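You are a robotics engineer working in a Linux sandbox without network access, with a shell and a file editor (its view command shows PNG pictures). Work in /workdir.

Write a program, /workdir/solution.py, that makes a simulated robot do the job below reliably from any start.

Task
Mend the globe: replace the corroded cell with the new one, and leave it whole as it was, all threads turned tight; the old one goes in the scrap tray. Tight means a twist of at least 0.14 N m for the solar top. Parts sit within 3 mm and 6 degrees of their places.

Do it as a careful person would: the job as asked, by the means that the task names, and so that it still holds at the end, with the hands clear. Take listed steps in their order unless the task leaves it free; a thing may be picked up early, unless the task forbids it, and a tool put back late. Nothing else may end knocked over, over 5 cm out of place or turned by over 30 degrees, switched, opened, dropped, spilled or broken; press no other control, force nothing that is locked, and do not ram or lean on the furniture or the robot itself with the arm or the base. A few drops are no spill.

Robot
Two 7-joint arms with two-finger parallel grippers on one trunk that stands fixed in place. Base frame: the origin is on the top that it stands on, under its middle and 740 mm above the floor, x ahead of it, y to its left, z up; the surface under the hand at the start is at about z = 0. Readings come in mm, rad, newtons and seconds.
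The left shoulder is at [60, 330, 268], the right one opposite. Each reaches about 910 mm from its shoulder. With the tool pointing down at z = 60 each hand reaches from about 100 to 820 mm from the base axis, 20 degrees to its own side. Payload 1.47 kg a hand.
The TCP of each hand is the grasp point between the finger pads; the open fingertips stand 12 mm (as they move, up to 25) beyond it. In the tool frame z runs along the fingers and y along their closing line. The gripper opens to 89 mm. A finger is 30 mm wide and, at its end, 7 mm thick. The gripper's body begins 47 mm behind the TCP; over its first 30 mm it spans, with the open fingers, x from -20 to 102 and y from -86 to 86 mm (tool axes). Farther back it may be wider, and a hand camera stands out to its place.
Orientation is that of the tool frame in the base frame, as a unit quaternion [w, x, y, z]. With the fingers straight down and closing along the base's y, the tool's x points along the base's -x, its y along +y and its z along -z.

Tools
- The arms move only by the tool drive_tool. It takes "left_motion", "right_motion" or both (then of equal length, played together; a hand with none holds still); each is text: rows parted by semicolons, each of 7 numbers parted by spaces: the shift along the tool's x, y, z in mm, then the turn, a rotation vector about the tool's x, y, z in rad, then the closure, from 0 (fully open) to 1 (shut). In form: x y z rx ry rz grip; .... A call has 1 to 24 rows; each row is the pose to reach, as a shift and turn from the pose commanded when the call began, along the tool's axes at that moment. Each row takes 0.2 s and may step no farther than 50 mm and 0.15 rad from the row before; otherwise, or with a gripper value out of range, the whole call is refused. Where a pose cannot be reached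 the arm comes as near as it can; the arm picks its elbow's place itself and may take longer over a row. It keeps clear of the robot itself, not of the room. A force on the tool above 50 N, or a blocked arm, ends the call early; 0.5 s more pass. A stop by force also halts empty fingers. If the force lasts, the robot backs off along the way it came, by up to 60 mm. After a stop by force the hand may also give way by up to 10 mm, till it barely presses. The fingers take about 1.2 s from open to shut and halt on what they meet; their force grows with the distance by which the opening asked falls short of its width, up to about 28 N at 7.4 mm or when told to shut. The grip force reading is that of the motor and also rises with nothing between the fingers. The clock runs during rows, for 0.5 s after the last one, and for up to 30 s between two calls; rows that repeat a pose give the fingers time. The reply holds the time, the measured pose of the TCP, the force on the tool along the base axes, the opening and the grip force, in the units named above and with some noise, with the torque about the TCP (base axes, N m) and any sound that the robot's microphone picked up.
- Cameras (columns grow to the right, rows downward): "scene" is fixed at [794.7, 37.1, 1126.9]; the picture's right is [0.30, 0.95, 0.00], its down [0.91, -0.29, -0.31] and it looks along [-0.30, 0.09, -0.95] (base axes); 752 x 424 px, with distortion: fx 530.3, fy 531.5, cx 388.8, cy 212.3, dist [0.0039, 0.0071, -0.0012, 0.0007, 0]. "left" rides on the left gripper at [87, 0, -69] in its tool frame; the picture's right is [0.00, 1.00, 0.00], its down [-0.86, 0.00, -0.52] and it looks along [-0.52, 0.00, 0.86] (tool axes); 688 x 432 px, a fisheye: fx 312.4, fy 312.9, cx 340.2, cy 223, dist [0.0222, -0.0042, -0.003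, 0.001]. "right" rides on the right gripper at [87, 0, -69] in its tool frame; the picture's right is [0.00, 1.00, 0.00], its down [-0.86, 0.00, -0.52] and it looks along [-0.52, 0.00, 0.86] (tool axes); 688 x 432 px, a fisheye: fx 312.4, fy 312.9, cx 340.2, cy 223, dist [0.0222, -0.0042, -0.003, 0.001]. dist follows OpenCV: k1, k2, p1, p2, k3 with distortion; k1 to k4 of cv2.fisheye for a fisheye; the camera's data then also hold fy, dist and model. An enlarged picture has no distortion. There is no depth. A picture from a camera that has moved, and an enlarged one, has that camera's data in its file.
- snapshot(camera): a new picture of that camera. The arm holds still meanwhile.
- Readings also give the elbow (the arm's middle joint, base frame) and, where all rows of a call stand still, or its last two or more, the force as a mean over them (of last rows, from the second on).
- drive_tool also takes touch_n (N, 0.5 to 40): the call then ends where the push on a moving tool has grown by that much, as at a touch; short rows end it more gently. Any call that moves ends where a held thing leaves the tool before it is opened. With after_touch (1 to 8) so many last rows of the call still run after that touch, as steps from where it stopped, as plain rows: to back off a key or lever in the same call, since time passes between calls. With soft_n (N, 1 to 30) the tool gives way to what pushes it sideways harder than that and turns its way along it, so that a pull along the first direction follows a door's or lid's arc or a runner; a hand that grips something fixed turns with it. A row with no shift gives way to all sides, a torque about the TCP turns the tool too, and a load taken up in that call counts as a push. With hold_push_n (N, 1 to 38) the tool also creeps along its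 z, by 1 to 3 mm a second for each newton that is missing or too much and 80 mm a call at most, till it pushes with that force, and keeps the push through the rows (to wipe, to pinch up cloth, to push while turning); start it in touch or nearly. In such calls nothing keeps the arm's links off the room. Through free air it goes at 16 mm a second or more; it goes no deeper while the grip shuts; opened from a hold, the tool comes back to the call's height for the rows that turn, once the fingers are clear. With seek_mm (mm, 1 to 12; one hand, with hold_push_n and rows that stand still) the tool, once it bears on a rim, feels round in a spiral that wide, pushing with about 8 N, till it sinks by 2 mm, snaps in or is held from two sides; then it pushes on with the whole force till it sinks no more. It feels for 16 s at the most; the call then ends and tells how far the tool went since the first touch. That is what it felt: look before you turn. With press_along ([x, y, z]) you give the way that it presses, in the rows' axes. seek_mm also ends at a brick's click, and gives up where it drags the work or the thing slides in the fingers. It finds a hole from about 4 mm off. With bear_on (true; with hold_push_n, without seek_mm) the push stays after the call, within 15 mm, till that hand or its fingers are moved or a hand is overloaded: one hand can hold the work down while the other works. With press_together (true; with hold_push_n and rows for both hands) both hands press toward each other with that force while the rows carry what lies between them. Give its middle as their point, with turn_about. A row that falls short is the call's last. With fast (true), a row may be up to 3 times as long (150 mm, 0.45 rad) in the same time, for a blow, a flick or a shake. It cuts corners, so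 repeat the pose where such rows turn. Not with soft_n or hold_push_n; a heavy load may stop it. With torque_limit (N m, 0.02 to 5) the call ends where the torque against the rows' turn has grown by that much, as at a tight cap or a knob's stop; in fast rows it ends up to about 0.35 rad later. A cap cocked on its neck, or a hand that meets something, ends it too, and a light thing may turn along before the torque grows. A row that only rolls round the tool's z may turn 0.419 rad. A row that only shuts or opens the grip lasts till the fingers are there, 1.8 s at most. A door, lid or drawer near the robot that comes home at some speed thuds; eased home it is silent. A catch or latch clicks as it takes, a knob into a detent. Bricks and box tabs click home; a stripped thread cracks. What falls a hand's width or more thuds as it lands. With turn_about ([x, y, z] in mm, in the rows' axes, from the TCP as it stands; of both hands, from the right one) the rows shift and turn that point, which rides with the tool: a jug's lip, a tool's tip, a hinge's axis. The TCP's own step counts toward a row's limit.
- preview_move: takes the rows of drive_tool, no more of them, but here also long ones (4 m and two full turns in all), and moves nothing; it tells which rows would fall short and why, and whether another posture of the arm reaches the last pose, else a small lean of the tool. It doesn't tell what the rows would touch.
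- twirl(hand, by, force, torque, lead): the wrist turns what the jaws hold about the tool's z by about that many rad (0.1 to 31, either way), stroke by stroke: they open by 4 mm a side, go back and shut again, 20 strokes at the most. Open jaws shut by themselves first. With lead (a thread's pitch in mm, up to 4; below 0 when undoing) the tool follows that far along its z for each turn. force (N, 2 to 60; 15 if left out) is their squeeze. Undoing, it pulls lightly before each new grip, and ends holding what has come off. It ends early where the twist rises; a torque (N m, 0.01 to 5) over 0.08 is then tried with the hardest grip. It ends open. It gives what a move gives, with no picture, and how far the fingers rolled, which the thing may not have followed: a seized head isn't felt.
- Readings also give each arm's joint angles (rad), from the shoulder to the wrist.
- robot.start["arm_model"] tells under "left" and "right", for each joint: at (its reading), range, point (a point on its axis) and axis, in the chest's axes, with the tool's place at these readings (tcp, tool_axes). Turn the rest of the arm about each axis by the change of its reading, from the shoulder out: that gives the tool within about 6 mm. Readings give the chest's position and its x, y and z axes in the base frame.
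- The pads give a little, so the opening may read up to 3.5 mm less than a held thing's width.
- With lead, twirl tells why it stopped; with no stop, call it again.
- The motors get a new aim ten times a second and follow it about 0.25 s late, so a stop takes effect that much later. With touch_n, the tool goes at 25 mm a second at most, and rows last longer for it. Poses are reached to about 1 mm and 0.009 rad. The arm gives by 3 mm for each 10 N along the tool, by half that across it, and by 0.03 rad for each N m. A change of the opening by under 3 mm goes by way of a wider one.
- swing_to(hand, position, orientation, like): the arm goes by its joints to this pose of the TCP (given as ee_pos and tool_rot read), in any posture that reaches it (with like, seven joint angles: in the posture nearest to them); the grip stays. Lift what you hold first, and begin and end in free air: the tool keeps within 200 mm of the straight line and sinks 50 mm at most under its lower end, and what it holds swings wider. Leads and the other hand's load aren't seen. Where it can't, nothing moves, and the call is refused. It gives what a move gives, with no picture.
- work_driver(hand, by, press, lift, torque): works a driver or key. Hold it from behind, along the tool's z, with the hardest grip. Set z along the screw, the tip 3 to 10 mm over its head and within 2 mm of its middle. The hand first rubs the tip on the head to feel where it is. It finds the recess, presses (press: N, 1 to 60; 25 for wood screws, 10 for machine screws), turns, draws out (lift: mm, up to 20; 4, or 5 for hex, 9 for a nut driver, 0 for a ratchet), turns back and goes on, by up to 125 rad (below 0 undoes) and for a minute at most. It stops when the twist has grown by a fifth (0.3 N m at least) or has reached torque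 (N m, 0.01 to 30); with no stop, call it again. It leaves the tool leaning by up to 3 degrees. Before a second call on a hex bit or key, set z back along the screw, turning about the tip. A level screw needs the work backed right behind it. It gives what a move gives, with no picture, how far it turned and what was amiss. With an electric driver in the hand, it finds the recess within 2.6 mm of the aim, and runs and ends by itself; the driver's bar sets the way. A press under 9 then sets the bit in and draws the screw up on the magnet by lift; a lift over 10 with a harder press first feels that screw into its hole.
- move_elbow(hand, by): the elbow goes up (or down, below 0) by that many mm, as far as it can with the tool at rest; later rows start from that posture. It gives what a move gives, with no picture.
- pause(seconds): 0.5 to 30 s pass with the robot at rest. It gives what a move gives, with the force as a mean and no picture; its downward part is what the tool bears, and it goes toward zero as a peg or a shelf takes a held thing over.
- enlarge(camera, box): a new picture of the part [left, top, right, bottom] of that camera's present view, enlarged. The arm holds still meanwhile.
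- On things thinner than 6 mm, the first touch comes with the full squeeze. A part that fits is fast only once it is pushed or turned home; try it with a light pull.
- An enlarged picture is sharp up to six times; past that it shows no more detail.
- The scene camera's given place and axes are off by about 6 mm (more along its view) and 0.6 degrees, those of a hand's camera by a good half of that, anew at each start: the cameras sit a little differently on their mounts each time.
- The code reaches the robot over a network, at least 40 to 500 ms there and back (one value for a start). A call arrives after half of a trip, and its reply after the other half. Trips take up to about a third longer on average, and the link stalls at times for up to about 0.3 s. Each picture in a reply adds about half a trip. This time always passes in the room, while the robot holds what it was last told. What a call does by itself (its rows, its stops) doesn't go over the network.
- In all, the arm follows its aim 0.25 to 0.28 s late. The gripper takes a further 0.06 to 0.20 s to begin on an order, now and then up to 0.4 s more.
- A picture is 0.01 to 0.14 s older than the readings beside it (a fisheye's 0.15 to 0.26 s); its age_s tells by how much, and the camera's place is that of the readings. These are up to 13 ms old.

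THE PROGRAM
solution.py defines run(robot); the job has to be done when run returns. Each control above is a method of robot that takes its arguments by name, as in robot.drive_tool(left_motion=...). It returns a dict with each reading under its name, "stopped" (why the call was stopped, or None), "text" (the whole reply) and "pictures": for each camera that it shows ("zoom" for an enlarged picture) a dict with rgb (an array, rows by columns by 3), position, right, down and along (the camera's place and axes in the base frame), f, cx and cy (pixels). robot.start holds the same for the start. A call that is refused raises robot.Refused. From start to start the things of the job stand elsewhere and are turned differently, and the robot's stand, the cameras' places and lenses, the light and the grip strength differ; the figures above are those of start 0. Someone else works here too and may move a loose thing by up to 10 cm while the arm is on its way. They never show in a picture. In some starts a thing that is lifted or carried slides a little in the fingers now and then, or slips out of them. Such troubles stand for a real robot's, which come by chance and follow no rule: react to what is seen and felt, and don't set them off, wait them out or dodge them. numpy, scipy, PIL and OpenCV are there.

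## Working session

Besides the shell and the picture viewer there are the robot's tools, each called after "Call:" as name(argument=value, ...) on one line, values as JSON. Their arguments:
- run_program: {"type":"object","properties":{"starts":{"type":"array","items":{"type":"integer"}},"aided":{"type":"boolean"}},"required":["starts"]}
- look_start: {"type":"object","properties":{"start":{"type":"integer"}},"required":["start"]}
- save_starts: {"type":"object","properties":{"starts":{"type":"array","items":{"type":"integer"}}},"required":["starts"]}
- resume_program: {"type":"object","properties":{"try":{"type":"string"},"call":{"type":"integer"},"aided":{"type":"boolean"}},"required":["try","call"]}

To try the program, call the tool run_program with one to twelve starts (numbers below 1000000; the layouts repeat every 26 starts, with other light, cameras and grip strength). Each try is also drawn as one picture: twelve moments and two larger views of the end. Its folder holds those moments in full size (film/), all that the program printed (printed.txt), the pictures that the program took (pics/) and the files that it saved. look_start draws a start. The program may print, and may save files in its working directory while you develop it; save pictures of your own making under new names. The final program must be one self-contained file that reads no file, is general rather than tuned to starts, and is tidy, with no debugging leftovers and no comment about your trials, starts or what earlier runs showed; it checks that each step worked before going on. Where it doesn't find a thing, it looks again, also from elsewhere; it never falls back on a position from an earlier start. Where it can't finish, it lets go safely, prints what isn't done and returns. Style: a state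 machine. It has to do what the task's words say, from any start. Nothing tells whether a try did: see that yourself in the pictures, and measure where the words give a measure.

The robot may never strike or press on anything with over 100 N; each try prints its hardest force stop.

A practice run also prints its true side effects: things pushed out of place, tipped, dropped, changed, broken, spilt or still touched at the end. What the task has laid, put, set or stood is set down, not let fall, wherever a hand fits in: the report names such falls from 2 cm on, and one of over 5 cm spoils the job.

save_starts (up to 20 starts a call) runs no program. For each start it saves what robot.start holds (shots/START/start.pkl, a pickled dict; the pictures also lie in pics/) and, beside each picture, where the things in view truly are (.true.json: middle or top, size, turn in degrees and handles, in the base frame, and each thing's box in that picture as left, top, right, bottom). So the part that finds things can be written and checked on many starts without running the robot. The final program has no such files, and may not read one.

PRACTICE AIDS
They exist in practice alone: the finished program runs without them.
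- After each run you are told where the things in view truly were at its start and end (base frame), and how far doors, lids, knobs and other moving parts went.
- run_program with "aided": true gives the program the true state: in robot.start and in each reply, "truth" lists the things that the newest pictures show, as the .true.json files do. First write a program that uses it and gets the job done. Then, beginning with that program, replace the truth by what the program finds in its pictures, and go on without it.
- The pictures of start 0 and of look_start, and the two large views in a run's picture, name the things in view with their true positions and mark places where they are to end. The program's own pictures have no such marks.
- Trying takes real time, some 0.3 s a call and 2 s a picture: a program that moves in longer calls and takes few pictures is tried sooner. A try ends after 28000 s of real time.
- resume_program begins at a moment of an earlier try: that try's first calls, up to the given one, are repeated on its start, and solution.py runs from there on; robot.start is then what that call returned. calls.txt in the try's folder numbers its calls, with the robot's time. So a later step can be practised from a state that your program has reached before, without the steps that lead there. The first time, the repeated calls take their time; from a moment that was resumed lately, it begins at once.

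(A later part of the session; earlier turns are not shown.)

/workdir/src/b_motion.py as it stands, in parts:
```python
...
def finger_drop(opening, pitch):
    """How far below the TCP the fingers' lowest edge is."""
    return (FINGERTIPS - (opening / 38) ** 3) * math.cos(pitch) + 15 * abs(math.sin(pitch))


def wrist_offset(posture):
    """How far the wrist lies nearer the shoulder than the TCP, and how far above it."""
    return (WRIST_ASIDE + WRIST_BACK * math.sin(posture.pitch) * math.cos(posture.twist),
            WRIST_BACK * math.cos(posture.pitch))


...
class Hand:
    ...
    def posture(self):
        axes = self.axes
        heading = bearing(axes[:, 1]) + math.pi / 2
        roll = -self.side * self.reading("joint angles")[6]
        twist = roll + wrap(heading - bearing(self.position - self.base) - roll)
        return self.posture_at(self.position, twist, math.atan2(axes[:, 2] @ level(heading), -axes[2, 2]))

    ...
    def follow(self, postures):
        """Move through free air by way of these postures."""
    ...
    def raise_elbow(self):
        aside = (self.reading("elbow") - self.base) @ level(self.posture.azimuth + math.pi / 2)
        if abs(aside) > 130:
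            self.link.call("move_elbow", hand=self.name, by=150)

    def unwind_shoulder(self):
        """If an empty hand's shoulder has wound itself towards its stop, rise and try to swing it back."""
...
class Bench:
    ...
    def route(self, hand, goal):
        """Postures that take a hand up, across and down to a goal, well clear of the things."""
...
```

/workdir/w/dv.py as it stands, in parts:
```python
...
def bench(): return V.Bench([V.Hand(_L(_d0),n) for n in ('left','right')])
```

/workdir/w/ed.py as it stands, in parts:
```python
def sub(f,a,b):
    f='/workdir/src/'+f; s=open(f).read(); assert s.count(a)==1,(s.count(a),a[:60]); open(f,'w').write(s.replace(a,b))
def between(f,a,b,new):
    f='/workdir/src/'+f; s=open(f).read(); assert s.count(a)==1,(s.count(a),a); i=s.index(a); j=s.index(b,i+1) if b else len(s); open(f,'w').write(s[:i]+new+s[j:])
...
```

```bash
cd /workdir && cat src/b_motion.py
```

```text
# ---------------------------------------------------------------------------- the hands

# Where a hand is, seen from its shoulder. twist: the bearing of its camera side against the
# arm's own; pitch: how far its fingers are tipped from straight down towards the camera side.
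Posture = namedtuple("Posture", "radius azimuth height twist pitch")

# How a part is held: its width between the fingers, and the pitch and the twists with which
# it may be set down; hang is how far below the TCP it then stands.
Hold = namedtuple("Hold", "part width hang pitch twists")

WIDE_OPEN = 89.0
FINGERTIPS = 25.0  # how far beyond the TCP the shut fingers end
FINGER_ROOM = 25.0  # how much wider than a part the fingers open to pass it
SHOULDER_HEIGHT = 268.0
UPPER_ARM, FOREARM = 298.0, 351.0
WRIST_BACK, WRIST_ASIDE = 247.0, 76.0
STRETCH = 625.0
TWIST_LIMIT = 2.2
TWISTS = np.linspace(-TWIST_LIMIT, TWIST_LIMIT, 37)
SIDEWAYS = np.array([-1.5, -1.2, 1.2, 1.5])  # twists at which the hand can be laid nearly level
UTMOST_TWIST = 2.9
TIP_PITCH = -0.47
PITCHES = (TIP_PITCH, -0.25, 0.0, 0.35, 0.7)
SKEWS = (0, -0.2, 0.2, -0.4, 0.4)
OFFSETS = (0, -9, 9)  # of the fingers from the axis of a lying part that they take by its ends
GIVE = np.array([0.15, 0.15, 0.3])


def upright_hold(part):
    return Hold(part, 2 * part.radius, part.grasp, 0.0, TWISTS)


def tool_axes(heading, pitch):
    forward = level(heading)
    return np.column_stack([forward, np.cross(forward, UP), -UP]) @ turned([0, pitch, 0])


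def finger_drop(opening, pitch):
    """How far below the TCP the fingers' lowest edge is."""
    return (FINGERTIPS - (opening / 38) ** 3) * math.cos(pitch) + 15 * abs(math.sin(pitch))


def wrist_offset(posture):
    """How far the wrist lies nearer the shoulder than the TCP, and how far above it."""
    return (WRIST_ASIDE + WRIST_BACK * math.sin(posture.pitch) * math.cos(posture.twist),
            WRIST_BACK * math.cos(posture.pitch))


def reach(posture):
    """The largest radius that the arm reaches at this posture's height."""
    nearer, above = wrist_offset(posture)
    return nearer + math.sqrt(max(STRETCH ** 2 - (posture.height + above - SHOULDER_HEIGHT) ** 2, 0))


def ceiling(posture):
    """The largest height that the arm reaches at this posture's radius."""
    nearer, above = wrist_offset(posture)
    return SHOULDER_HEIGHT - above + math.sqrt(max(STRETCH ** 2 - (posture.radius - nearer) ** 2, 0))


def between(start, end):
    """Postures from start to end, both included, a row of motion apart."""
    change = Posture(*np.subtract(end, start))
    shift = math.hypot(change.radius, max(start.radius, end.radius) * change.azimuth, change.height)
    turn = math.hypot(change.azimuth + change.twist, change.pitch)
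    return [Posture(*step) for step in np.linspace(start, end, 2 + int(max(shift / 40, turn / 0.13)))]


class Link:
    """The robot with its latest readings, the last sound of the cap's catch, and where parts have fallen."""

    def __init__(self, robot):
        self.robot = robot
        self.readings = dict(robot.start)
        self.catch = None
        self.fallen = {}

    def call(self, tool, **arguments):
        try:
            reply = getattr(self.robot, tool)(**arguments)
        except self.robot.Refused as refusal:
            raise Trouble(f"{tool} was refused: {refusal}") from refusal
        self.readings.update(reply)
        for heard in re.findall("heard:.*", reply["text"]):
            self.catch = [self.catch, *re.findall("snap|pop", heard)][-1]
        return reply

    def look(self, camera, mount=np.zeros(6)):
        return View(self.call("snapshot", camera=camera)["pictures"][camera], mount)


class Hand:
    """One arm with its gripper and camera."""

    def __init__(self, link, name):
        self.link, self.name = link, name
        self.side = 1 if name == "right" else -1
        self.base = at_height(link.readings["arm_model"][name]["point"][0], 0)
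        self.rest = Posture(280, -0.35 * self.side, 380, self.side, 0)
        self.opening = WIDE_OPEN
        self.mount = np.zeros(6)
        self.calibrated = False
        self.hold = None
        self.loaded = False

    def reading(self, name):
        return np.array(self.link.readings[f"{self.name}_{name}"], float)

    @property
    def position(self):
        return self.reading("ee_pos")

    @property
    def axes(self):
        return Rotation.from_quat(np.roll(self.reading("tool_rot"), -1)).as_matrix()

    @property
    def posture(self):
        axes = self.axes
        heading = bearing(axes[:, 1]) + math.pi / 2
        roll = -self.side * self.reading("joint angles")[6]
        twist = roll + wrap(heading - bearing(self.position - self.base) - roll)
        return self.posture_at(self.position, twist, math.atan2(axes[:, 2] @ level(heading), -axes[2, 2]))

    @property
    def retreat(self):
        """The way out for the hand: up, or back along its fingers if it is tipped back."""
        return -self.axes[:, 2] if self.posture.pitch < -0.2 else UP

    @property
    def holding(self):
        return -5 < self.reading("grip_width") - self.hold.width < 1.6

    def twist_for(self, heading, point):
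        return wrap(heading - bearing(point - self.base))

    def posture_at(self, point, twist, pitch=0.0):
        offset = point - self.base
        return Posture(norm(offset[:2]), bearing(offset), point[2], twist, pitch)

    def pose_of(self, posture):
        return (self.base + posture.radius * level(posture.azimuth) + posture.height * UP,
                tool_axes(posture.azimuth + posture.twist, posture.pitch))

    def look(self):
        """A view from the hand, once it has come to rest."""
        self.link.call("pause", seconds=0.5)
        return self.link.look(self.name, self.mount)

    def drive(self, rows, **options):
        """Play rows of shift and turn with the present opening."""
        closure = max(1 - self.opening / WIDE_OPEN, 0)
        motion = ";".join(" ".join(f"{value:.4f}" for value in (*row, closure)) for row in rows)
        reply = self.link.call("drive_tool", **{f"{self.name}_motion": motion}, **options)
        if self.loaded and not self.holding:
            self.loaded = False
            self.link.fallen[self.hold.part] = at_height(self.position, 0)
            raise Trouble(f"the {self.hold.part.name} slipped out of the hand")
        return reply

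    def follow(self, postures):
        """Move through free air by way of these postures."""
        poses = [self.pose_of(posture) for posture in postures]
        while poses:
            position, axes = self.position, self.axes
            rows = []
            for point, aim in poses[:24]:
                row = np.r_[(point - position) @ axes, Rotation.from_matrix(axes.T @ aim).as_rotvec()]
                if rows and (norm(row[3:]) > 2.9 or norm(row[3:] - rows[-1][3:]) > 0.148):
                    break
                rows.append(row)
            if self.drive(rows)["stopped"] or norm(self.position - poses[len(rows) - 1][0]) > 8:
                raise Trouble(f"the {self.name} arm did not get where it was sent")
            poses = poses[len(rows) - 1:] if len(rows) < len(poses) else []

    def move(self, posture):
        self.follow(between(self.posture, posture)[1:] + [posture])

    def settle(self, point, twist=None, pitch=0.0):
        """Bring the TCP exactly to a point near by."""
        posture = self.posture_at(point, self.posture.twist if twist is None else twist, pitch)
        for _ in range(4):
            self.move(posture)
            if norm(self.position - point) < 0.5:
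                break

    def shift(self, by, step=20.0, **options):
        """Move in a straight line; return the reply to the last call."""
        count = max(1, math.ceil(norm(by) / step))
        stride = np.r_[by @ self.axes / count, np.zeros(3)]
        for done in range(0, count, 24):
            reply = self.drive([stride * (row + 1) for row in range(min(24, count - done))], **options)
            if reply["stopped"]:
                break
        return reply

    def lower(self, depth, force, step=3.0):
        """Go down by at most this depth; tell whether something was met."""
        return bool(self.shift(-depth * UP, step, touch_n=force)["stopped"])

    def roll(self, angle, step, **options):
        """Turn about the tool's axis, clockwise from above for a positive angle; tell if it was stopped."""
        count = math.ceil(abs(angle) / step)
        rows = [[0, 0, 0, 0, 0, angle * (row + 1) / count] for row in range(count)]
        return bool(self.drive(rows, **options)["stopped"])

    def grip(self):
        self.opening = 0.0
        self.drive([np.zeros(6)])
        if not self.holding:
            raise Trouble(f"the fingers missed the {self.hold.part.name}")

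    def release(self, opening=WIDE_OPEN):
        self.opening, self.loaded = opening, False
        self.drive([np.zeros(6)])

    def force(self):
        """The mean force on the resting tool."""
        self.drive([np.zeros(6)] * 3)
        return self.reading("force")

    def torque(self):
        """The mean torque about the vertical with which a thread resists being tightened."""
        samples = [self.reading("torque")[2]]
        for _ in range(3):
            self.link.call("pause", seconds=0.5)
            samples.append(self.reading("torque")[2])
        return np.mean(samples)

    def ease(self):
        """Give way to whatever presses on the tool."""
        self.shift(self.force() * GIVE)

    def raise_elbow(self):
        aside = (self.reading("elbow") - self.base) @ level(self.posture.azimuth + math.pi / 2)
        if abs(aside) > 130:
            self.link.call("move_elbow", hand=self.name, by=150)

    def unwind_shoulder(self):
        """If an empty hand's shoulder has wound itself towards its stop, rise and try to swing it back."""
        facing = self.side * self.posture.azimuth
        if abs(self.reading("joint angles")[0] - facing) > 1.5 and not self.loaded:
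            for _ in range(12):
                rise = min(ceiling(self.posture), 350) - self.position[2]
                if rise > 5:
                    self.shift(rise * UP)
            with suppress(Trouble):
                self.link.call("swing_to", hand=self.name, position=self.position.tolist(),
                               orientation=self.reading("tool_rot").tolist(),
                               like=[facing, 0, 0, *self.reading("joint angles")[3:].tolist()])

    def outline(self, posture, opening):
        """Points round the gripper, its camera and the forearm."""
        half = opening / 2 + 8
        wide = max(half + 34, 65)
        points = [*product((-15, 15), (-half, half), (24, 0)),
                  *product((-18, 18), (-half - 15, half + 15), (-22,)),
                  *product((-20, 20), (-wide, -30, 0, 30, wide), (-47, -77)),
                  *product((60, 102), (-22, 22), (-47, -100))]
        points += [(48 * x, 52 * y, z) for (x, y, _), z in product(COMPASS[::6], (-82, -125, -175, -230, -290))]
        position, axes = self.pose_of(posture)
        shoulder = self.base + SHOULDER_HEIGHT * UP
        wrist = position - WRIST_BACK * axes[:, 2] - WRIST_ASIDE * level(posture.azimuth)
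        span = norm(wrist - shoulder)
        bend = math.acos(np.clip((UPPER_ARM ** 2 + span ** 2 - FOREARM ** 2) / (2 * UPPER_ARM * span), -1, 1))
        slope = math.asin((wrist - shoulder)[2] / span) + bend
        elbow = shoulder + UPPER_ARM * (math.cos(slope) * level(bearing(wrist - shoulder)) + math.sin(slope) * UP)
        aside = 50 * level(posture.azimuth + math.pi / 2)
        forearm = np.linspace(wrist, elbow, 7)[:5, None] + [aside, -aside, -60 * UP]
        return np.concatenate([position + np.array(points) @ axes.T, forearm.reshape(-1, 3)])


# ---------------------------------------------------------------------------- the bench

# How a loose part lies: its middle, and the direction in which its upper end points.
Lie = namedtuple("Lie", "middle axis")


def grasps_of(part, lie):
    """The grasps of a part that is hemmed in, on its side or on its head: (merit, hold, point, heading, pitch).

    Tipped back from the part's upper end, the hand can give it a quarter turn and still clear the table.
    Any other grasp serves to put the part down in the open as it is.
    """
    lying, upright = not lie.axis[2], lie.axis[2] > 0
    high, wide = (part.radius, part.length / 2) if lying else (part.length / 2, part.radius)
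    for turn in np.arange(0, 6, math.pi / (2 if lying else 6)):
        by_ends = lying and abs(math.sin(turn)) > 0.5
        width = part.length if by_ends else 2 * part.radius
        twists = [twist for twist in wrap(SIDEWAYS + turn) if abs(twist) < TWIST_LIMIT]
        for skew, offset, pitch in product(SKEWS if lying else [0], OFFSETS if by_ends else [0], PITCHES):
            heading = bearing(lie.axis) + turn + skew
            rise = max(0, (finger_drop(width, pitch) + 2 if by_ends else 31) - high)
            ahead = np.clip(offset - rise * pitch, -part.radius - 6.5, part.radius + 6.5)
            if pitch == TIP_PITCH and not (upright or lying and turn or skew or part is OLD_CELL):
                ahead = max(27 - wide, ahead)
                hold, merit = Hold(part, width, wide + ahead, pitch + math.pi / 2, SIDEWAYS), 12
            else:
                hold = Hold(part, width + 8 * abs(skew) * by_ends, high + rise, pitch, twists)
                merit = -10 * abs(pitch) - 30 * abs(skew) - 3 * by_ends - 0.3 * abs(offset)
            if pitch or not upright:
                yield merit, hold, lie.middle + rise * UP + ahead * level(heading), heading, pitch


def column_gap(points, foot, radius, height):
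    return np.maximum(norm(points[..., :2] - foot[:2]) - radius, points[..., 2] - height)


class Bench:
    """What is known of the things on the table, and how to keep clear of them."""

    def __init__(self, hands):
        self.hands = hands
        self.globe = None
        self.leaflet = None
        self.boxes = {}
        self.parts = {}
        self.views = []
        self.spots = []

    def leaflet_gap(self, points):
        if self.leaflet is None:
            return np.full(points.shape[:-1], np.inf)
        across, back = in_frame(points, self.leaflet)
        run, rise = LEAFLET_RIDGE
        front = (points[..., 2] * run - back * rise) / math.hypot(run, rise)
        rear = (points[..., 2] * (LEAFLET_DEPTH - run) + (back - LEAFLET_DEPTH) * rise) / rise
        return np.max([np.abs(across) - LEAFLET_HALF_WIDTH, front, rear, points[..., 2] - rise], axis=0)

    def shell_gap(self, points):
        """The distance from the globe's ball, foot and top."""
        return np.min([norm(points - at_height(self.globe, GLOBE_MIDDLE)) - GLOBE_RADIUS,
                       column_gap(points, self.globe, GLOBE_FOOT, 20),
                       column_gap(points, self.globe, TOP.radius, TOP.seat + TOP.length)], axis=0)

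    def globe_gap(self, points):
        """The distance from the space that the hand leaves to the globe: its full girth up to its shoulder."""
        if self.globe is None:
            return np.full(points.shape[:-1], np.inf)
        return np.minimum(self.shell_gap(points), column_gap(points, self.globe, GLOBE_RADIUS, GLOBE_SHOULDER))

    def robot_gap(self, points):
        """The distance from the mast, its foot and the arms' bases."""
        return np.min([column_gap(points, np.zeros(2), 52, 110), column_gap(points, np.array([-25, 0]), 30, np.inf),
                       *(column_gap(points, hand.base, 65, 330) for hand in self.hands)], axis=0)

    def forearm_gap(self, hand, points):
        """The distance between the leaflet and the forearm of a hand that points down at these points."""
        inward = level(np.arctan2(*(hand.base - points).T[1::-1]).T)
        forearm = [points + (WRIST_ASIDE + run) * inward + (WRIST_BACK + 0.6 * run) * UP for run in (0, 50, 100, 150)]
        return self.leaflet_gap(np.array(forearm)).min(axis=0) - 60

    def beyond(self, box, points):
        """How far points are outside the edge of the tray or the board, seen from above."""
        along, across = np.abs(in_frame(points, self.boxes[box]))
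        return np.maximum(along - box.length / 2, across - box.width / 2)

    def in_tray(self, place):
        return self.beyond(TRAY, place) < 0

    def gap(self, points, ignore=None):
        """Each point's distance from the nearest thing but the one to ignore; if that is in the tray, from inside."""
        gaps = [self.leaflet_gap(points) - 10, self.robot_gap(points)]
        if ignore != "globe":
            gaps.append(self.globe_gap(points))
        for box, pose in self.boxes.items():
            aside = self.beyond(box, points)
            if box is BOARD:
                gaps.append(column_gap(points, pose, 18, 24))
            elif ignore in self.parts and self.in_tray(self.parts[ignore].middle):
                aside = -aside - 6
            gaps.append(np.maximum(aside, points[..., 2] - box.height))
        for part, lie in self.parts.items():
            if part is not ignore:
                wide, high = (part.radius, part.length / 2) if lie.axis[2] else (part.radius + 15, part.radius)
                gaps.append(column_gap(points, lie.middle, wide, lie.middle[2] + high))
        return np.min(gaps, axis=0)

    def room(self, hand, postures, opening, ignore=None):
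        """The least distance between the arm, in any of these postures, and the things."""
        return self.gap(np.array([hand.outline(posture, opening) for posture in postures]), ignore).min()

    def strain(self, hand, point):
        """By how many mm a point lies outside the space in which a hand works well."""
        posture = hand.posture_at(point, 0)
        other, = (other for other in self.hands if other is not hand)
        inward = hand.side * posture.azimuth
        behind = max(0, inward - (1.35 if posture.radius > 250 else 2.1), -inward - 1.5)
        return (max(0, posture.radius - reach(posture)) + max(0, 185 - posture.radius) + 400 * behind
                + max(0, 310 - norm((point - other.base)[:2])) + 2 * max(0, 15 - self.forearm_gap(hand, point)))

    def could_lie_at(self, place, view):
        """Whether a place on the table is free, within reach, and not behind the leaflet or the globe in a view."""
        sight = np.linspace(view.origin, view.on_plane(view.project(place), 35), 100)
        return (min(self.strain(hand, at_height(place, 60)) for hand in self.hands) < 50
                and min(self.robot_gap(place), self.shell_gap(place)) > 5
                and (self.leaflet_gap(sight) > 4).all() and (self.shell_gap(sight) > 2).all())

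    def dark_things(self):
        """Balls, each as (middle, radius), that cover the globe, the fingers and the hands' cameras."""
        balls = [(at_height(self.globe, GLOBE_MIDDLE), GLOBE_RADIUS + 3), (at_height(self.globe, 10), GLOBE_FOOT + 3)]
        for hand in self.hands:
            half = hand.reading("grip_width") / 2
            fingers = [((0, side * (half + out), z), radius) for side in (-1, 1)
                       for out, z, radius in ((3, 12, 17), (4, -6, 17), (10, -26, 20), (18, -46, 24))]
            balls += [(hand.position + hand.axes @ point, radius) for point, radius in [*fingers, ((95, 0, -82), 30)]]
        return balls

    def best_twist(self, hand, point, opening, ignore=None, pitch=0.0, twists=TWISTS):
        """The twist that leaves the hand most room on its way down to a point."""
        present = hand.posture.twist
        options = []
        for twist in twists:
            way = [hand.posture_at(point + rise * UP, twist, pitch) for rise in (0, 25, 50, 80)]
            each = self.gap(np.array([hand.outline(posture, opening) for posture in way]), ignore).min(axis=0)
            comfort = min(each.min(), 40) + 0.2 * min(np.sort(each)[:12].mean(), 60)
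            options.append((comfort - abs(twist - present) - abs(twist), twist))
        return max(options)[1]

    def awkward_grasps(self, hand, part, lie):
        """Those of a part's grasps that a hand has reach and room for, each as (merit, hold, way out)."""
        # The fingertips may come as near to the things as the part itself lies.
        slack = max(0, 3 - self.gap(body(part, lie.middle - part.length / 2 * lie.axis, lie.axis), part).min())
        grasps = []
        for merit, hold, point, heading, pitch in grasps_of(part, lie):
            points = point - np.outer((0, 25, 50, 75), tool_axes(heading, min(pitch, 0))[:, 2])
            way = [hand.posture_at(point, hand.twist_for(heading, point), pitch) for point in points]
            if all(abs(step.twist) < UTMOST_TWIST and wrist_offset(step)[0] + 110 < step.radius < reach(step)
                   for step in way):
                outline = np.array([hand.outline(step, hold.width + FINGER_ROOM) for step in way])
                room = (self.gap(outline, part) + slack * (norm((outline - lie.middle)[..., :2]) < 70)).min()
                twist = abs(way[0].twist)
                if room > 0:
                    grasps.append((merit + min(room, 15) - abs(twist - 1.2) - 25 * (twist > TWIST_LIMIT), hold, way))
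        return grasps

    def route(self, hand, goal):
        """Postures that take a hand up, across and down to a goal, well clear of the things."""
        start, opening = hand.posture, float(hand.reading("grip_width"))
        hang = (hand.hold.hang + 20) * UP if hand.loaded else 24 * UP
        options = []
        for height, radius in product((130, 190, 250, 280, 320, 360, 410), (None, 235, 420)):
            height = max(height, start.height, goal.height)
            corners = [start._replace(height=height), goal._replace(height=height)]
            if radius:
                corners[1:1] = [corner._replace(radius=radius) for corner in corners]
            across = [step for leg in zip(corners, corners[1:]) for step in between(*leg)]
            across = [step._replace(height=min(height, max(ceiling(step), min(start.height, goal.height))))
                      for step in across]
            lowest = np.array([hand.pose_of(step)[0] - hang for step in across])
            room = min(self.room(hand, across, opening), self.gap(lowest).min() + 25, lowest[:, 2].min() - 40)
            way = [start, *across, goal]
            way = [step for leg in zip(way, way[1:]) for step in between(*leg)[1:]]
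            options.append((min(room, 45) - 0.5 * len(way), way))
        return max(options)[1]

    def free_spot(self, hands, pitch=0.0):
        """A bare place on the table that these hands reach at this pitch, away from everything else."""
        xs, ys = np.arange(-100, 900, 10.0), np.arange(-700, 700, 10.0)
        places = np.stack([*np.meshgrid(xs, ys), np.zeros((len(ys), len(xs)))], axis=-1)
        grey = np.any([view.sample((view.paleness > 0.5) & (view.hsv[1] < 0.25), places) > 0
                       for view in self.views], axis=0)
        floor = np.any([view.sample(view.mask("floor"), places) > 0 for view in self.views], axis=0)
        spoilt = cv2.morphologyEx((floor | ~grey).astype(np.uint8), cv2.MORPH_OPEN, np.ones((3, 3), np.uint8))
        bare = 10 * cv2.distanceTransform(1 - spoilt, cv2.DIST_L2, 5)
        score = np.minimum(np.minimum(bare, self.gap(places + 15 * UP)), 130) - 5 * np.maximum(70 - bare, 0)
        score += 0.5 * np.minimum(self.globe_gap(places + 70 * UP), 130) - 0.1 * norm(places - self.globe)
        for hand in hands:
            other, = (other for other in self.hands if other is not hand)
            radius = norm(places - hand.base)
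            score -= np.maximum(radius - 560, 0) + np.maximum(290 - radius, 0) + np.maximum(170 - places[..., 0], 0)
            score -= np.maximum(400 - norm(places - other.base), 0)
            score -= 2 * np.maximum(60 - self.forearm_gap(hand, places + 28 * UP), 0)
            if pitch > 0:
                azimuth = np.arctan2(*(places - hand.base).T[1::-1]).T
                backs = [math.cos(pitch) * UP - math.sin(pitch) * level(azimuth + twist) for twist in SIDEWAYS]
                lanes = [[self.gap(places + 28 * UP + far * back) for far in (60, 120, 180, 250)] for back in backs]
                score -= 2 * np.maximum(90 - np.min(lanes, axis=1).max(axis=0), 0) + np.maximum(380 - radius, 0)
        for spot in self.spots[-2:]:
            score -= np.maximum(50 - norm(places - spot), 0)
        self.spots.append(places.reshape(-1, 3)[np.argmax(score)])
        return self.spots[-1]
```

```bash
cd /workdir && sed -n 320,400p src/c_job.py; sed -n 520,720p src/c_job.py; grep -l "leant" runs/*/printed.txt; grep -n -B3 -A3 "leant" runs/066_start3/printed.txt | cut -c1-400; awk '$0 ~ /^ *(4[0-9]|5[0-9]|6[0-9])/' runs/066_start3/calls.txt | cut -c1-140 | head -30
```

```text
        self.clicked = self.link.catch == "snap"
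        return "inspect"

    def put_on_top(self):
        self.fetch(TOP, self.at_neck())
        self.insert(THREAD_START, self.twist_range()[1])
        self.hand.loaded, self.crown = False, TOP
        self.tight = self.screw_down()
        self.let_go()
        return "inspect"

    def finish(self):
        self.park(self.hand)
        return "done"

    # ------------------------------------------------------------------------ when things go wrong

    def recover(self):
        """Leave the hand empty and clear of the things, setting down what it carries."""
        hand = self.hand
        for _ in range(3 if hand else 0):
            try:
                hand.ease()
                if hand.loaded and (self.bench.globe_gap(hand.position) > 30 or self.comes_free()):
                    self.set_aside()
                else:
                    hand.release(hand.opening or hand.reading("grip_width") + FINGER_ROOM)
                    hand.shift(np.clip(min(ceiling(hand.posture), 280) - hand.position[2], 0, 60) * hand.retreat)
                return
            except Trouble as trouble:
                print(f"while clearing the hand: {trouble}")

    def give_up(self):
        hand = self.hand
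        with suppress(Trouble):
            if hand and hand.loaded:
                hand.lower(hand.position[2], 3)
                self.let_go()
        steps = {"the corroded cell is not in the scrap tray": self.scrapped,
                 "the new cell is not in place under its cap": self.clicked,
                 "the solar top is not screwed tight": self.tight}
        print("Not finished: " + "; ".join([step for step, done in steps.items() if not done]
                                           or ["the solar top is not seen to sit right"]))

    # ------------------------------------------------------------------------ getting about

    def at_neck(self):
        return at_height(self.bench.globe, VIEWING_HEIGHT)

    def travel(self, goal, hand=None):
        hand = hand or self.hand
        hand.unwind_shoulder()
        hand.follow(self.bench.route(hand, goal) + [goal])
        hand.raise_elbow()

    def vantage(self, point, twist):
        """The posture at a point, raised and drawn in as far as the things and the arm's reach demand."""
        for rise in range(0, 220, 20):
            posture = self.hand.posture_at(point + rise * UP, twist)
            posture = posture._replace(radius=np.clip(posture.radius, 190, reach(posture)))
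            if self.bench.room(self.hand, [posture], WIDE_OPEN) > 8:
                break
        return posture

    def park(self, hand):
        if norm(hand.position - hand.pose_of(hand.rest)[0]) > 20:
            self.travel(hand.rest, hand)

    def make_way_for(self, hand):
        for other in self.hands:
            if other is not hand:
                self.park(other)

    def take_hand(self, first, then=None):
        """Go on with the hand that best reaches a point, and if it can another one, too."""
        def cost(hand):
            points = [first] if then is None else [first, then]
            far = max(norm((point - hand.base)[:2]) for point in points)
            strains = [self.bench.strain(hand, point) for point in points]
            strains = [strain + 100 * (strain > STRAIN_LIMIT) for strain in strains]
            return 3 * strains[0] + sum(strains) + 0.1 * max(far - 450, 0) + 25 * (hand is not self.hand)
                    return None
                place, outline = min(found, key=lambda one: norm(one[0] - before))
                bench.parts[part] = Lie(at_height(place, part.length / 2), UP)
                if norm((place - before)[:2]) > 20:
                    break
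                sightings.append((view, outline))
            else:
                lie = fit_lie(part, sightings, place, 1.8 if hand.calibrated else 4.5)
                if lie:
                    bench.parts[part] = lie if part is OLD_CELL else self.tell_ends(part, lie, view)
                    return bench.parts[part]
        return None

    def tell_ends(self, part, lie, view):
        """The lie of a part with its axis made to point to its upper end; one that has not fallen is upright."""
        if not lie.axis[2]:
            self.link.fallen[part] = lie.middle
            options = []
            for axis in (lie.axis, -lie.axis):
                point = lie.middle + (part.length / 2 + 20) * axis + (part.radius + 45) * UP
                goal = self.vantage(point, self.hand.twist_for(bearing(axis), point))
                if abs(goal.twist) < TWIST_LIMIT:
                    options.append((goal.height / 20 + abs(goal.twist), goal, axis))
            _, goal, axis = min(options)
            self.travel(goal)
            lie, view = lie._replace(axis=axis), self.hand.look()
        return lie._replace(axis=-lie.axis) if part in self.link.fallen and shows_underside(part, view, lie) else lie

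    def find(self, part, destination):
        """Look for a loose part, first where it was last seen; end with a hand over it."""
        further = self.further_views()
        while True:
            if part in self.bench.parts:
                place = self.bench.parts[part].middle
                self.take_hand(at_height(place, part.grasp), destination)
                self.searched[part].append(self.bench.parts.pop(part).middle)
                lie = self.examine(part, place)
                if lie:
                    self.searched[part].clear()
                    return lie
            views = next(further, None)
            if views is None:
                self.searched[part].clear()
                raise Trouble(f"the {part.name} is nowhere to be seen")
            self.note_part(part, views or [self.hand.look(), self.link.look("scene")])

    # ------------------------------------------------------------------------ handling parts

    def close_on(self, hold, point, pitch=0.0):
        """Move along the fingers to a point and grip the part there."""
        hand = self.hand
        hand.hold = hold
        hand.release(hold.width + FINGER_ROOM)
        back = hand.retreat
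        depth = (hand.position - point) @ back
        hand.settle(point + depth * back, pitch=pitch)
        if hand.shift((1 - depth) * back, 5, touch_n=6)["stopped"]:
            short = (hand.position - point) @ back
            if short > 8:
                raise Trouble(f"the hand met something on its way down to the {hold.part.name}")
            point = point + (short + 2) * back
        hand.settle(point, pitch=pitch)
        hand.grip()

    def lift(self):
        part = self.hand.hold.part
        self.hand.loaded, self.attempts = True, 0
        self.crown = None if self.crown is part else self.crown
        self.scrapped = self.scrapped and part is not OLD_CELL
        self.bench.parts.pop(part, None)
        self.hand.shift(55 * self.hand.retreat, 8)

    def let_go(self):
        self.hand.ease()
        self.hand.release(self.hand.hold.width + FINGER_ROOM)
        self.hand.shift(60 * UP, 15)

    def fetch(self, part, destination):
        """Pick up a loose part as it is needed at the destination, with a hand that can bring it there."""
        for _ in range(5):
            lie = self.find(part, destination)
            if part is OLD_CELL:
                self.scrapped = self.bench.in_tray(lie.middle)
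            self.pick_up(part, lie)
            if not self.hand.hold.pitch and (lie.axis[2] > 0 or part is OLD_CELL):
                return self.pass_on_unless_reaching(destination)
            self.set_aside()
        raise Trouble(f"the {part.name} can't be stood upright in the open")

    def pick_up(self, part, lie):
        """Pick up a part: from straight above if it stands upright and clear of the globe, else as best it can be."""
        hand, bench, hold = self.hand, self.bench, upright_hold(part)
        foot = lie.middle - part.length / 2 * UP
        way = [hand.posture_at(foot + (part.grasp + rise) * UP, hand.posture.twist) for rise in (0, 25, 50)]
        room = min(bench.globe_gap(hand.outline(posture, hold.width + FINGER_ROOM)).min() for posture in way)
        failed, self.attempts = self.attempts, self.attempts + 1
        if lie.axis[2] <= 0 or room < 0 or failed > 2:
            grasp = self.reach_for(part, lie, failed)
            if grasp:
                hold, way = grasp
            elif lie.axis[2] <= 0:
                raise Trouble(f"neither hand has room to take the {part.name} where it lies")
        self.close_on(hold, self.hand.pose_of(way[0])[0], way[0].pitch)
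        self.lift()

    def reach_for(self, part, lie, failed):
        """Bring this hand, or else the other, to the start of an awkward grasp; return its hold and way, or None.

        After each attempt that has failed, the next best grasp is taken.
        """
        for hand in sorted(self.hands, key=lambda one: one is not self.hand):
            grasps = sorted(self.bench.awkward_grasps(hand, part, lie), key=lambda grasp: -grasp[0])
            if grasps:
                _, hold, way = grasps[failed % len(grasps)]
                self.make_way_for(hand)
                self.hand = hand
                hand.release(hold.width + FINGER_ROOM)
                self.travel(way[-1])
                return hold, way
        return None

    def set_down(self, place):
        """Set the held part on a place, by touch."""
        hand = self.hand
        part, width, hang, pitch, twists = hand.hold
        twist = self.bench.best_twist(hand, place + hang * UP, width + FINGER_ROOM, None, pitch, twists)
        self.travel(hand.posture_at(place + (hang + 40) * UP, twist, pitch))
        if not hand.lower(75, 3):
            raise Trouble(f"there is nothing to set the {part.name} on")
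        self.let_go()
        self.bench.parts[part] = Lie(place + part.length / 2 * UP, UP)

    def set_aside(self):
        self.set_down(self.bench.free_spot([self.hand], self.hand.hold.pitch))

    def take_from_globe(self, part, twist=None):
        self.hand.settle(at_height(self.bench.globe, 222), twist)
        self.close_on(upright_hold(part), at_height(self.bench.globe, part.seat + part.grasp))

    def insert(self, rest, twist=None):
        """Lower the held part onto the globe until its foot is at the height where it comes to rest.

        If a rim holds it up on the way, push a little harder, and then feel round for the way in.
        The top has more leeway than the others, since screwing it down shows whether it sits right.
        """
        hand, part = self.hand, self.hand.hold.part
        slide = fit_slide(hand, part, self.view_globe(twist))
        point = at_height(self.bench.globe, rest + part.grasp + slide)
        rim, leeway = (25, 25) if part is TOP else (45, 10)

        def left():
            return hand.position[2] - point[2]

        hand.settle(point + 55 * UP)
        hand.settle(point + 45 * UP)
        if not hand.lower(57, 3, step=2.5):
            raise Trouble(f"the {part.name} met nothing on the globe")
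        if 3 < left() < rim:
            hand.lower(left() + 5, 6, step=2)
        if 3 < left() < rim:
            hand.drive([np.zeros(6)] * 4, hold_push_n=6, seek_mm=4)
            hand.ease()
            hand.lower(max(left(), 0) + 5, 3, step=2)
        if left() > leeway:
            raise Trouble(f"the {part.name} does not go into its place")

    def press_until_click(self):
        """Press on the cap with the shut fingertips, harder if need be, and draw back."""
        hand = self.hand
        hand.release(0.0)
        hand.settle(at_height(self.bench.globe, CAP.seat + CAP.length + FINGERTIPS + 20))
        hand.lower(25, 3)
        for force in (18, 26):
            if self.link.catch != "snap":
                hand.lower(14, force, step=1)
        hand.shift(40 * UP, 10)

    # ------------------------------------------------------------------------ the thread

    def twist_range(self):
        """The widest range of twist in which the hand turns freely on the solar top."""
        hand, runs = self.hand, [[]]
        grasp = at_height(self.bench.globe, TOP.seat + TOP.grasp)
        for twist in TWISTS:
            if self.bench.room(hand, [hand.posture_at(grasp, twist)], WIDE_OPEN, "globe") > 12:
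                runs[-1].append(twist)
            else:
                runs.append([])
        widest = max(runs, key=len)
        if len(widest) < 12:
            raise Trouble("there is no room to turn the solar top")
        return widest[0], widest[-1]

    def regrip_top(self, twist):
        hand = self.hand
        hand.ease()
        height = np.clip(hand.position[2] - TOP.grasp, TOP.seat, THREAD_START) + TOP.grasp
        hand.release(hand.hold.width + FINGER_ROOM)
        while abs(hand.posture.twist - twist) > 0.05:
            hand.roll(np.clip(hand.posture.twist - twist, -2.8, 2.8), 0.4)
        self.locate_globe(hand.look())
40 77.3 s drive_tool
41 78.5 s pause
42 78.6 s snapshot
43 79.8 s drive_tool
44 82.3 s drive_tool
45 83.5 s pause
46 83.6 s snapshot
47 86.7 s drive_tool
48 87.8 s pause
49 88.0 s snapshot
50 89.8 s drive_tool
51 92.0 s drive_tool
52 92.8 s drive_tool
53 93.9 s drive_tool
54 95.0 s drive_tool
55 98.9 s drive_tool
56 99.9 s drive_tool
57 101.0 s drive_tool
58 102.1 s drive_tool
59 103.5 s drive_tool
60 105.8 s drive_tool
61 111.7 s drive_tool
62 116.8 s drive_tool
63 118.3 s move_elbow
64 122.2 s drive_tool
65 123.5 s drive_tool
66 124.3 s drive_tool
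67 125.6 s drive_tool
68 127.1 s drive_tool
69 128.8 s drive_tool
```

```bash
cd /workdir && cat w/ed.py && cat w/build.sh && cat w/s.sh; grep -l "leant" runs/*/printed.txt; grep -n "def travel" -A8 src/c_job.py; grep -n "travel\|raise_elbow" src/z_dev.py; grep -n "finger_drop\|FINGERTIPS" src/*.py
```

```text
def sub(f,a,b):
    f='/workdir/src/'+f; s=open(f).read(); assert s.count(a)==1,(s.count(a),a[:60]); open(f,'w').write(s.replace(a,b))
def between(f,a,b,new):
    f='/workdir/src/'+f; s=open(f).read(); assert s.count(a)==1,(s.count(a),a); i=s.index(a); j=s.index(b,i+1) if b else len(s); open(f,'w').write(s[:i]+new+s[j:])
A,B,C,D='a_vision.py','b_motion.py','c_job.py','z_dev.py'
cd /workdir; if [ "$1" = final ]; then cat src/a_vision.py src/b_motion.py src/c_job.py > solution.py; else cat src/a_vision.py src/b_motion.py src/c_job.py src/z_dev.py $2 > solution.py; fi; python -m py_compile solution.py && wc -l solution.py
# short log view
cd /workdir; grep -v -e '^\[lower\]' -e '^\[torque\]' -e '^\[roll\]' -e regrip_top -e move_elbow -e "pause \[\]" -e 'torque grew' $1/log.txt | sed 's/ ez=[0-9]*//; s/Mz=[-0-9.]* //; s/array//g; s/Lie(.*) t=/t=/' | cut -c1-${2:-200}
369:    def travel(self, goal, hand=None):
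370-        hand = hand or self.hand
371-        hand.unwind_shoulder()
372-        hand.follow(self.bench.route(hand, goal) + [goal])
373-        hand.raise_elbow()
374-
375-    def vantage(self, point, twist):
376-        """The posture at a point, raised and drawn in as far as the things and the arm's reach demand."""
377-        for rise in range(0, 220, 20):
src/b_motion.py:14:FINGERTIPS = 25.0  # how far beyond the TCP the shut fingers end
src/b_motion.py:40:def finger_drop(opening, pitch):
src/b_motion.py:42:    return (FINGERTIPS - (opening / 38) ** 3) * math.cos(pitch) + 15 * abs(math.sin(pitch))
src/b_motion.py:295:            rise = max(0, (finger_drop(width, pitch) + 2 if by_ends else 31) - high)
src/c_job.py:690:        hand.settle(at_height(self.bench.globe, CAP.seat + CAP.length + FINGERTIPS + 20))
```

```bash
cd /workdir && cat > w/e67.py <<'EOF'
from ed import *
between(B,'def finger_drop(','def wrist_offset(','')
sub(B,'(finger_drop(width, pitch) + 2 if by_ends else 31)','(29 if by_ends else 31)')
sub(B,'OFFSETS = (0, -9, 9)','OFFSETS = (0, -8, 8)')
sub(C,'''        hand = hand or self.hand
        hand.unwind_shoulder()
        hand.follow(self.bench.route(hand, goal) + [goal])
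        hand.raise_elbow()
''','''        """Go to a posture and raise the elbow; with the hand laid over, raise it on the way as well."""
        hand = hand or self.hand
        hand.unwind_shoulder()
        way = self.bench.route(hand, goal)
        leg = 8 if max(goal.pitch, hand.posture.pitch) > 0.5 else len(way)
        for done in range(0, len(way), leg):
            steps = way[max(done - 1, 0):done + leg]
            hand.follow(steps + steps[-1:])
            hand.raise_elbow()
''')
EOF
cd w && python e67.py && cd .. && sh w/build.sh dev w/x_roll.py
```

```text
1763 solution.py
```

Call:
run_program(starts=[3,17,2,5], aided=true)

```text
start 3: the program ran to its end; ended at 283 s after 157 calls; force stops 0; side effects: none; picture: runs/067_start3/film.png
truly, at the start (base frame, mm): globe lantern middle [307.0, -13.0, 72.0], turned 33.0 degrees; new cell middle [176.0, 88.0, 25.0], turned -97.0 degrees; solar top middle [307.0, -13.0, 156.0], turned 33.0 degrees; scrap tray top [105.0, -108.0, 4.0], turned 63.0 degrees; cell board middle [424.0, 138.0, 12.0], turned 45.0 degrees; globe lantern leaflet middle [377.0, 407.0, 133.0], turned 45.0 degrees
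truly, at the end (base frame, mm): globe lantern middle [307.0, -13.0, 72.0], turned 33.0 degrees; new cell middle [504.0, -14.0, 9.0], turned -35.0 degrees; solar top middle [307.0, -13.0, 156.0], turned 33.0 degrees; scrap tray top [105.0, -108.0, 4.0], turned 63.0 degrees; cell board middle [424.0, 138.0, 12.0], turned 45.0 degrees; scrap tray middle [105.0, -108.0, 14.0], turned 63.0 degrees; globe lantern leaflet middle [379.0, 408.0, 133.0], turned 45.0 degrees
STAGED leaf side aim [269. 204.] cell [255. 187.   9.] gap 13
TOOK left [50.   29.   -0.25]
OUT at [504. -14.   9.] spot [510. -20.   0.]

start 17: the program ran to its end; ended at 241 s after 138 calls; force stops 0; side effects: none; picture: runs/067_start17/film.png
truly, at the start (base frame, mm): globe lantern middle [267.0, -1.0, 72.0], turned 68.0 degrees; new cell middle [441.0, 143.0, 33.0], turned 131.0 degrees; solar top middle [267.0, -1.0, 156.0], turned 68.0 degrees; scrap tray top [99.0, -114.0, 4.0], turned 34.0 degrees; cell board middle [398.0, 162.0, 12.0], turned 44.0 degrees; globe lantern leaflet middle [369.0, 409.0, 133.0], turned 38.0 degrees; scrap tray middle [99.0, -114.0, 14.0], turned 34.0 degrees
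truly, at the end (base frame, mm): globe lantern middle [267.0, -1.0, 72.0], turned 68.0 degrees; new cell middle [508.0, 16.0, 9.0], turned 33.0 degrees; solar top middle [267.0, -1.0, 156.0], turned 68.0 degrees; scrap tray top [99.0, -114.0, 4.0], turned 34.0 degrees; cell board middle [398.0, 163.0, 12.0], turned 44.0 degrees; globe lantern leaflet middle [369.0, 409.0, 133.0], turned 38.0 degrees; scrap tray middle [99.0, -114.0, 14.0], turned 34.0 degrees
STAGED board aim [441. 135.] cell [447. 128.   9.] gap 0
TOOK right [50.  29.   0.7]
OUT at [508.  16.   9.] spot [500.  10.   0.]

start 2: the program crashed; ended at 87 s after 50 calls; force stops 0; side effects: globe cell is still touched; picture: runs/067_start2/film.png
truly, at the start (base frame, mm): globe lantern middle [454.0, 111.0, 72.0], turned 61.0 degrees; new cell middle [315.0, 222.0, 25.0], turned 38.0 degrees; solar top middle [454.0, 111.0, 156.0], turned 61.0 degrees; scrap tray top [191.0, 26.0, 4.0], turned 37.0 degrees; globe lantern leaflet middle [390.0, 531.0, 133.0], turned 56.0 degrees; cell board middle [533.0, 311.0, 12.0], turned 29.0 degrees
truly, at the end (base frame, mm): globe lantern middle [454.0, 111.0, 72.0], turned 61.0 degrees; new cell middle [403.0, -111.0, 25.0], turned 32.0 degrees; solar top middle [454.0, 111.0, 156.0], turned 61.0 degrees; scrap tray top [191.0, 26.0, 4.0], turned 37.0 degrees; scrap tray middle [191.0, 26.0, 14.0], turned 37.0 degrees
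Traceback (most recent call last):
  File "solution.py", line 1749, in run
    job.pick_up(part, job.find(part, job.at_neck())); job.set_aside()
                                                      ~~~~~~~~~~~~~^^
  File "solution.py", line 1531, in set_aside
    self.set_down(self.bench.free_spot([self.hand], self.hand.hold.pitch))
    ~~~~~~~~~~~~~^^^^^^^^^^^^^^^^^^^^^^^^^^^^^^^^^^^^^^^^^^^^^^^^^^^^^^^^^
  File "solution.py", line 1678, in _g
    r = f(self, *a, **k); h = self if cls is Hand else self.hand
  File "solution.py", line 1524, in set_down
    self.travel(hand.posture_at(place + (hang + 40) * UP, twist, pitch))
    ~~~~~~~~~~~^^^^^^^^^^^^^^^^^^^^^^^^^^^^^^^^^^^^^^^^^^^^^^^^^^^^^^^^^
  File "solution.py", line 1250, in travel
    hand.follow(steps + steps[-1:])
    ~~~~~~~~~~~^^^^^^^^^^^^^^^^^^^^
  File "solution.py", line 563, in follow
    if self.drive(rows)["stopped"] or norm(self.position - poses[len(rows) - 1][0]) > 8:
       ~~~~~~~~~~^^^^^^
  File "solution.py", line 549, in drive
    raise Trouble(f"the {self.hold.part.name} slipped out of the hand")
<run_path>.Trouble: the new cell slipped out of the hand

start 5: the program ran to its end; ended at 271 s after 158 calls; force stops 0; side effects: none; picture: runs/067_start5/film.png
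truly, at the start (base frame, mm): globe lantern middle [359.0, 51.0, 72.0], turned 21.0 degrees; new cell middle [403.0, 214.0, 25.0], turned 83.0 degrees; solar top middle [359.0, 51.0, 156.0], turned 21.0 degrees; scrap tray top [171.0, -63.0, 4.0], turned 50.0 degrees; globe lantern leaflet middle [384.0, 474.0, 133.0], turned 46.0 degrees; scrap tray middle [171.0, -63.0, 14.0], turned 50.0 degrees
truly, at the end (base frame, mm): globe lantern middle [359.0, 51.0, 72.0], turned 21.0 degrees; new cell middle [554.0, 51.0, 9.0], turned 165.0 degrees; solar top middle [359.0, 51.0, 156.0], turned 21.0 degrees; scrap tray top [171.0, -63.0, 4.0], turned 50.0 degrees; cell board middle [504.0, 232.0, 12.0], turned 39.0 degrees; scrap tray middle [171.0, -63.0, 14.0], turned 50.0 degrees
STAGED leaf front aim [325. 278.] cell [333. 272.   9.] gap 1
TOOK left [51.6 29.   0. ]
OUT at [554.  51.   9.] spot [560.  50.   0.]
```

```bash
cd /workdir && cp w/final_055.py solution.py; for s in 3 17 2 5; do echo == $s; cat runs/067_start$s/printed.txt | grep -e STAGED -e TOOK -e OUT -e trouble -e Error -e Trouble | cut -c1-200; grep -h "leant" runs/067_start$s/log.txt | cut -c1-200; done; echo; grep -l "leant" runs/*/log.txt
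```

```text
== 3
STAGED leaf side aim [269. 204.] cell [255. 187.   9.] gap 13
TOOK left [50.   29.   -0.25]
OUT at [504. -14.   9.] spot [510. -20.   0.]
== 17
STAGED board aim [441. 135.] cell [447. 128.   9.] gap 0
TOOK right [50.  29.   0.7]
OUT at [508.  16.   9.] spot [500.  10.   0.]
== 2
    raise Trouble(f"the {self.hold.part.name} slipped out of the hand")
<run_path>.Trouble: the new cell slipped out of the hand
== 5
STAGED leaf front aim [325. 278.] cell [333. 272.   9.] gap 1
TOOK left [51.6 29.   0. ]
OUT at [554.  51.   9.] spot [560.  50.   0.]

runs/016_start40/log.txt
runs/025_start67/log.txt
runs/066_start3/log.txt
```

```bash
cd /workdir && tail -12 runs/067_start2/log.txt | cut -c1-260; tail -8 runs/067_start2/calls.txt; grep -h "move_elbow" runs/067_start3/log.txt | cut -c1-200 | head; grep -h "leant" runs/016_start40/log.txt runs/025_start67/log.txt | cut -c1-160 | head -4
```

```text
[survey] -> inspect  ERR globe lantern [1.69 1.96] leaf=[469.2  472.6    0.96] boxes={'scrap tray': array([183.7 ,  27.54,   0.65]), 'cell board': array([533.95, 312.52,   0.51])} parts={'new cell': array([318.18, 221.5 ,  25.  ])}
[calibrate] -> None t=42.5 l p=[473.8 129.4 249.2] b=-1.98 F=[0.8 0.2 0. ] Mz=-0.02 w=88.8 ez=564 ERR scrap tray [-1.83 -2.76] mount=[-1.24 -2.5  -5.54] [ 0.11 -0.08  0.08]
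[inspect] -> take_off_top t=47.7 l p=[428.9 129.5 249.5] b=-0.01 F=[ 0.2 -0.1 -0.5] Mz=0.01 w=88.8 ez=566 ERR globe lantern [ 0.71 -0.11] g=[454.71 110.89] crown=solar top
[examine] new cell [318.18 221.5   25.  ] -> Lie(middle=array([314.41, 222.81,  25.  ]), axis=array([-0., -0., -1.])) t=56.0 l p=[314.7 225.  110.8] b=-1.23 F=[ 0.  -0.1  0.6] Mz=-0.02 w=88.8 ez=550 ERR new cell [-0.59  0.81  0.  ] (array([314.41, 222.81,  25.
   ROOM new cell 38.5 globe 45.4
[close_on] ('new cell', 18.0, 27.0, 1.1) [305.41 207.23  31.  ] -0.47 -> None t=72.5 l p=[305.8 207.4  31.2] b=-1.63 F=[-0.5  0.  -0.9] Mz=-0.01 w=18.2 ez=562 
    > 84.1 move_elbow ['left hand out of reach, approached as far as the arm can: row 1']
    > 87.0 drive_tool ['heard: thud', 'stopped in row 10 (left hand): the held thing left the tool; the commanded pose is now the measured one']
43 71.0 s drive_tool
44 72.5 s drive_tool
45 74.6 s drive_tool
46 77.3 s drive_tool
47 79.8 s drive_tool
48 82.4 s drive_tool
49 84.1 s move_elbow
50 87.0 s drive_tool
    > 12.0 move_elbow ['right hand out of reach, approached as far as the arm can: row 1']
    > 121.1 move_elbow ['left hand out of reach, approached as far as the arm can: row 1']
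    > 125.3 move_elbow ['left hand out of reach, approached as far as the arm can: row 1']
    > 128.3 move_elbow ['left hand out of reach, approached as far as the arm can: row 1']
    > 426.5 drive_tool ['the left upper arm leant on something, up to 4 N']
    > 531.7 drive_tool ['the left upper arm leant on something, up to 43 N', 'hardest press of base, trunk or arm so far: 49 N', 'stops so far: 1', 'stopped in 
    > 538.5 drive_tool ['the left upper arm leant on something, up to 47 N', 'hardest press of base, trunk or arm so far: 52 N', 'stops so far: 2', 'stopped in 
    > 545.2 drive_tool ['the left upper arm leant on something, up to 42 N', 'hardest press of base, trunk or arm so far: 64 N', 'stops so far: 3', 'stopped in 
```

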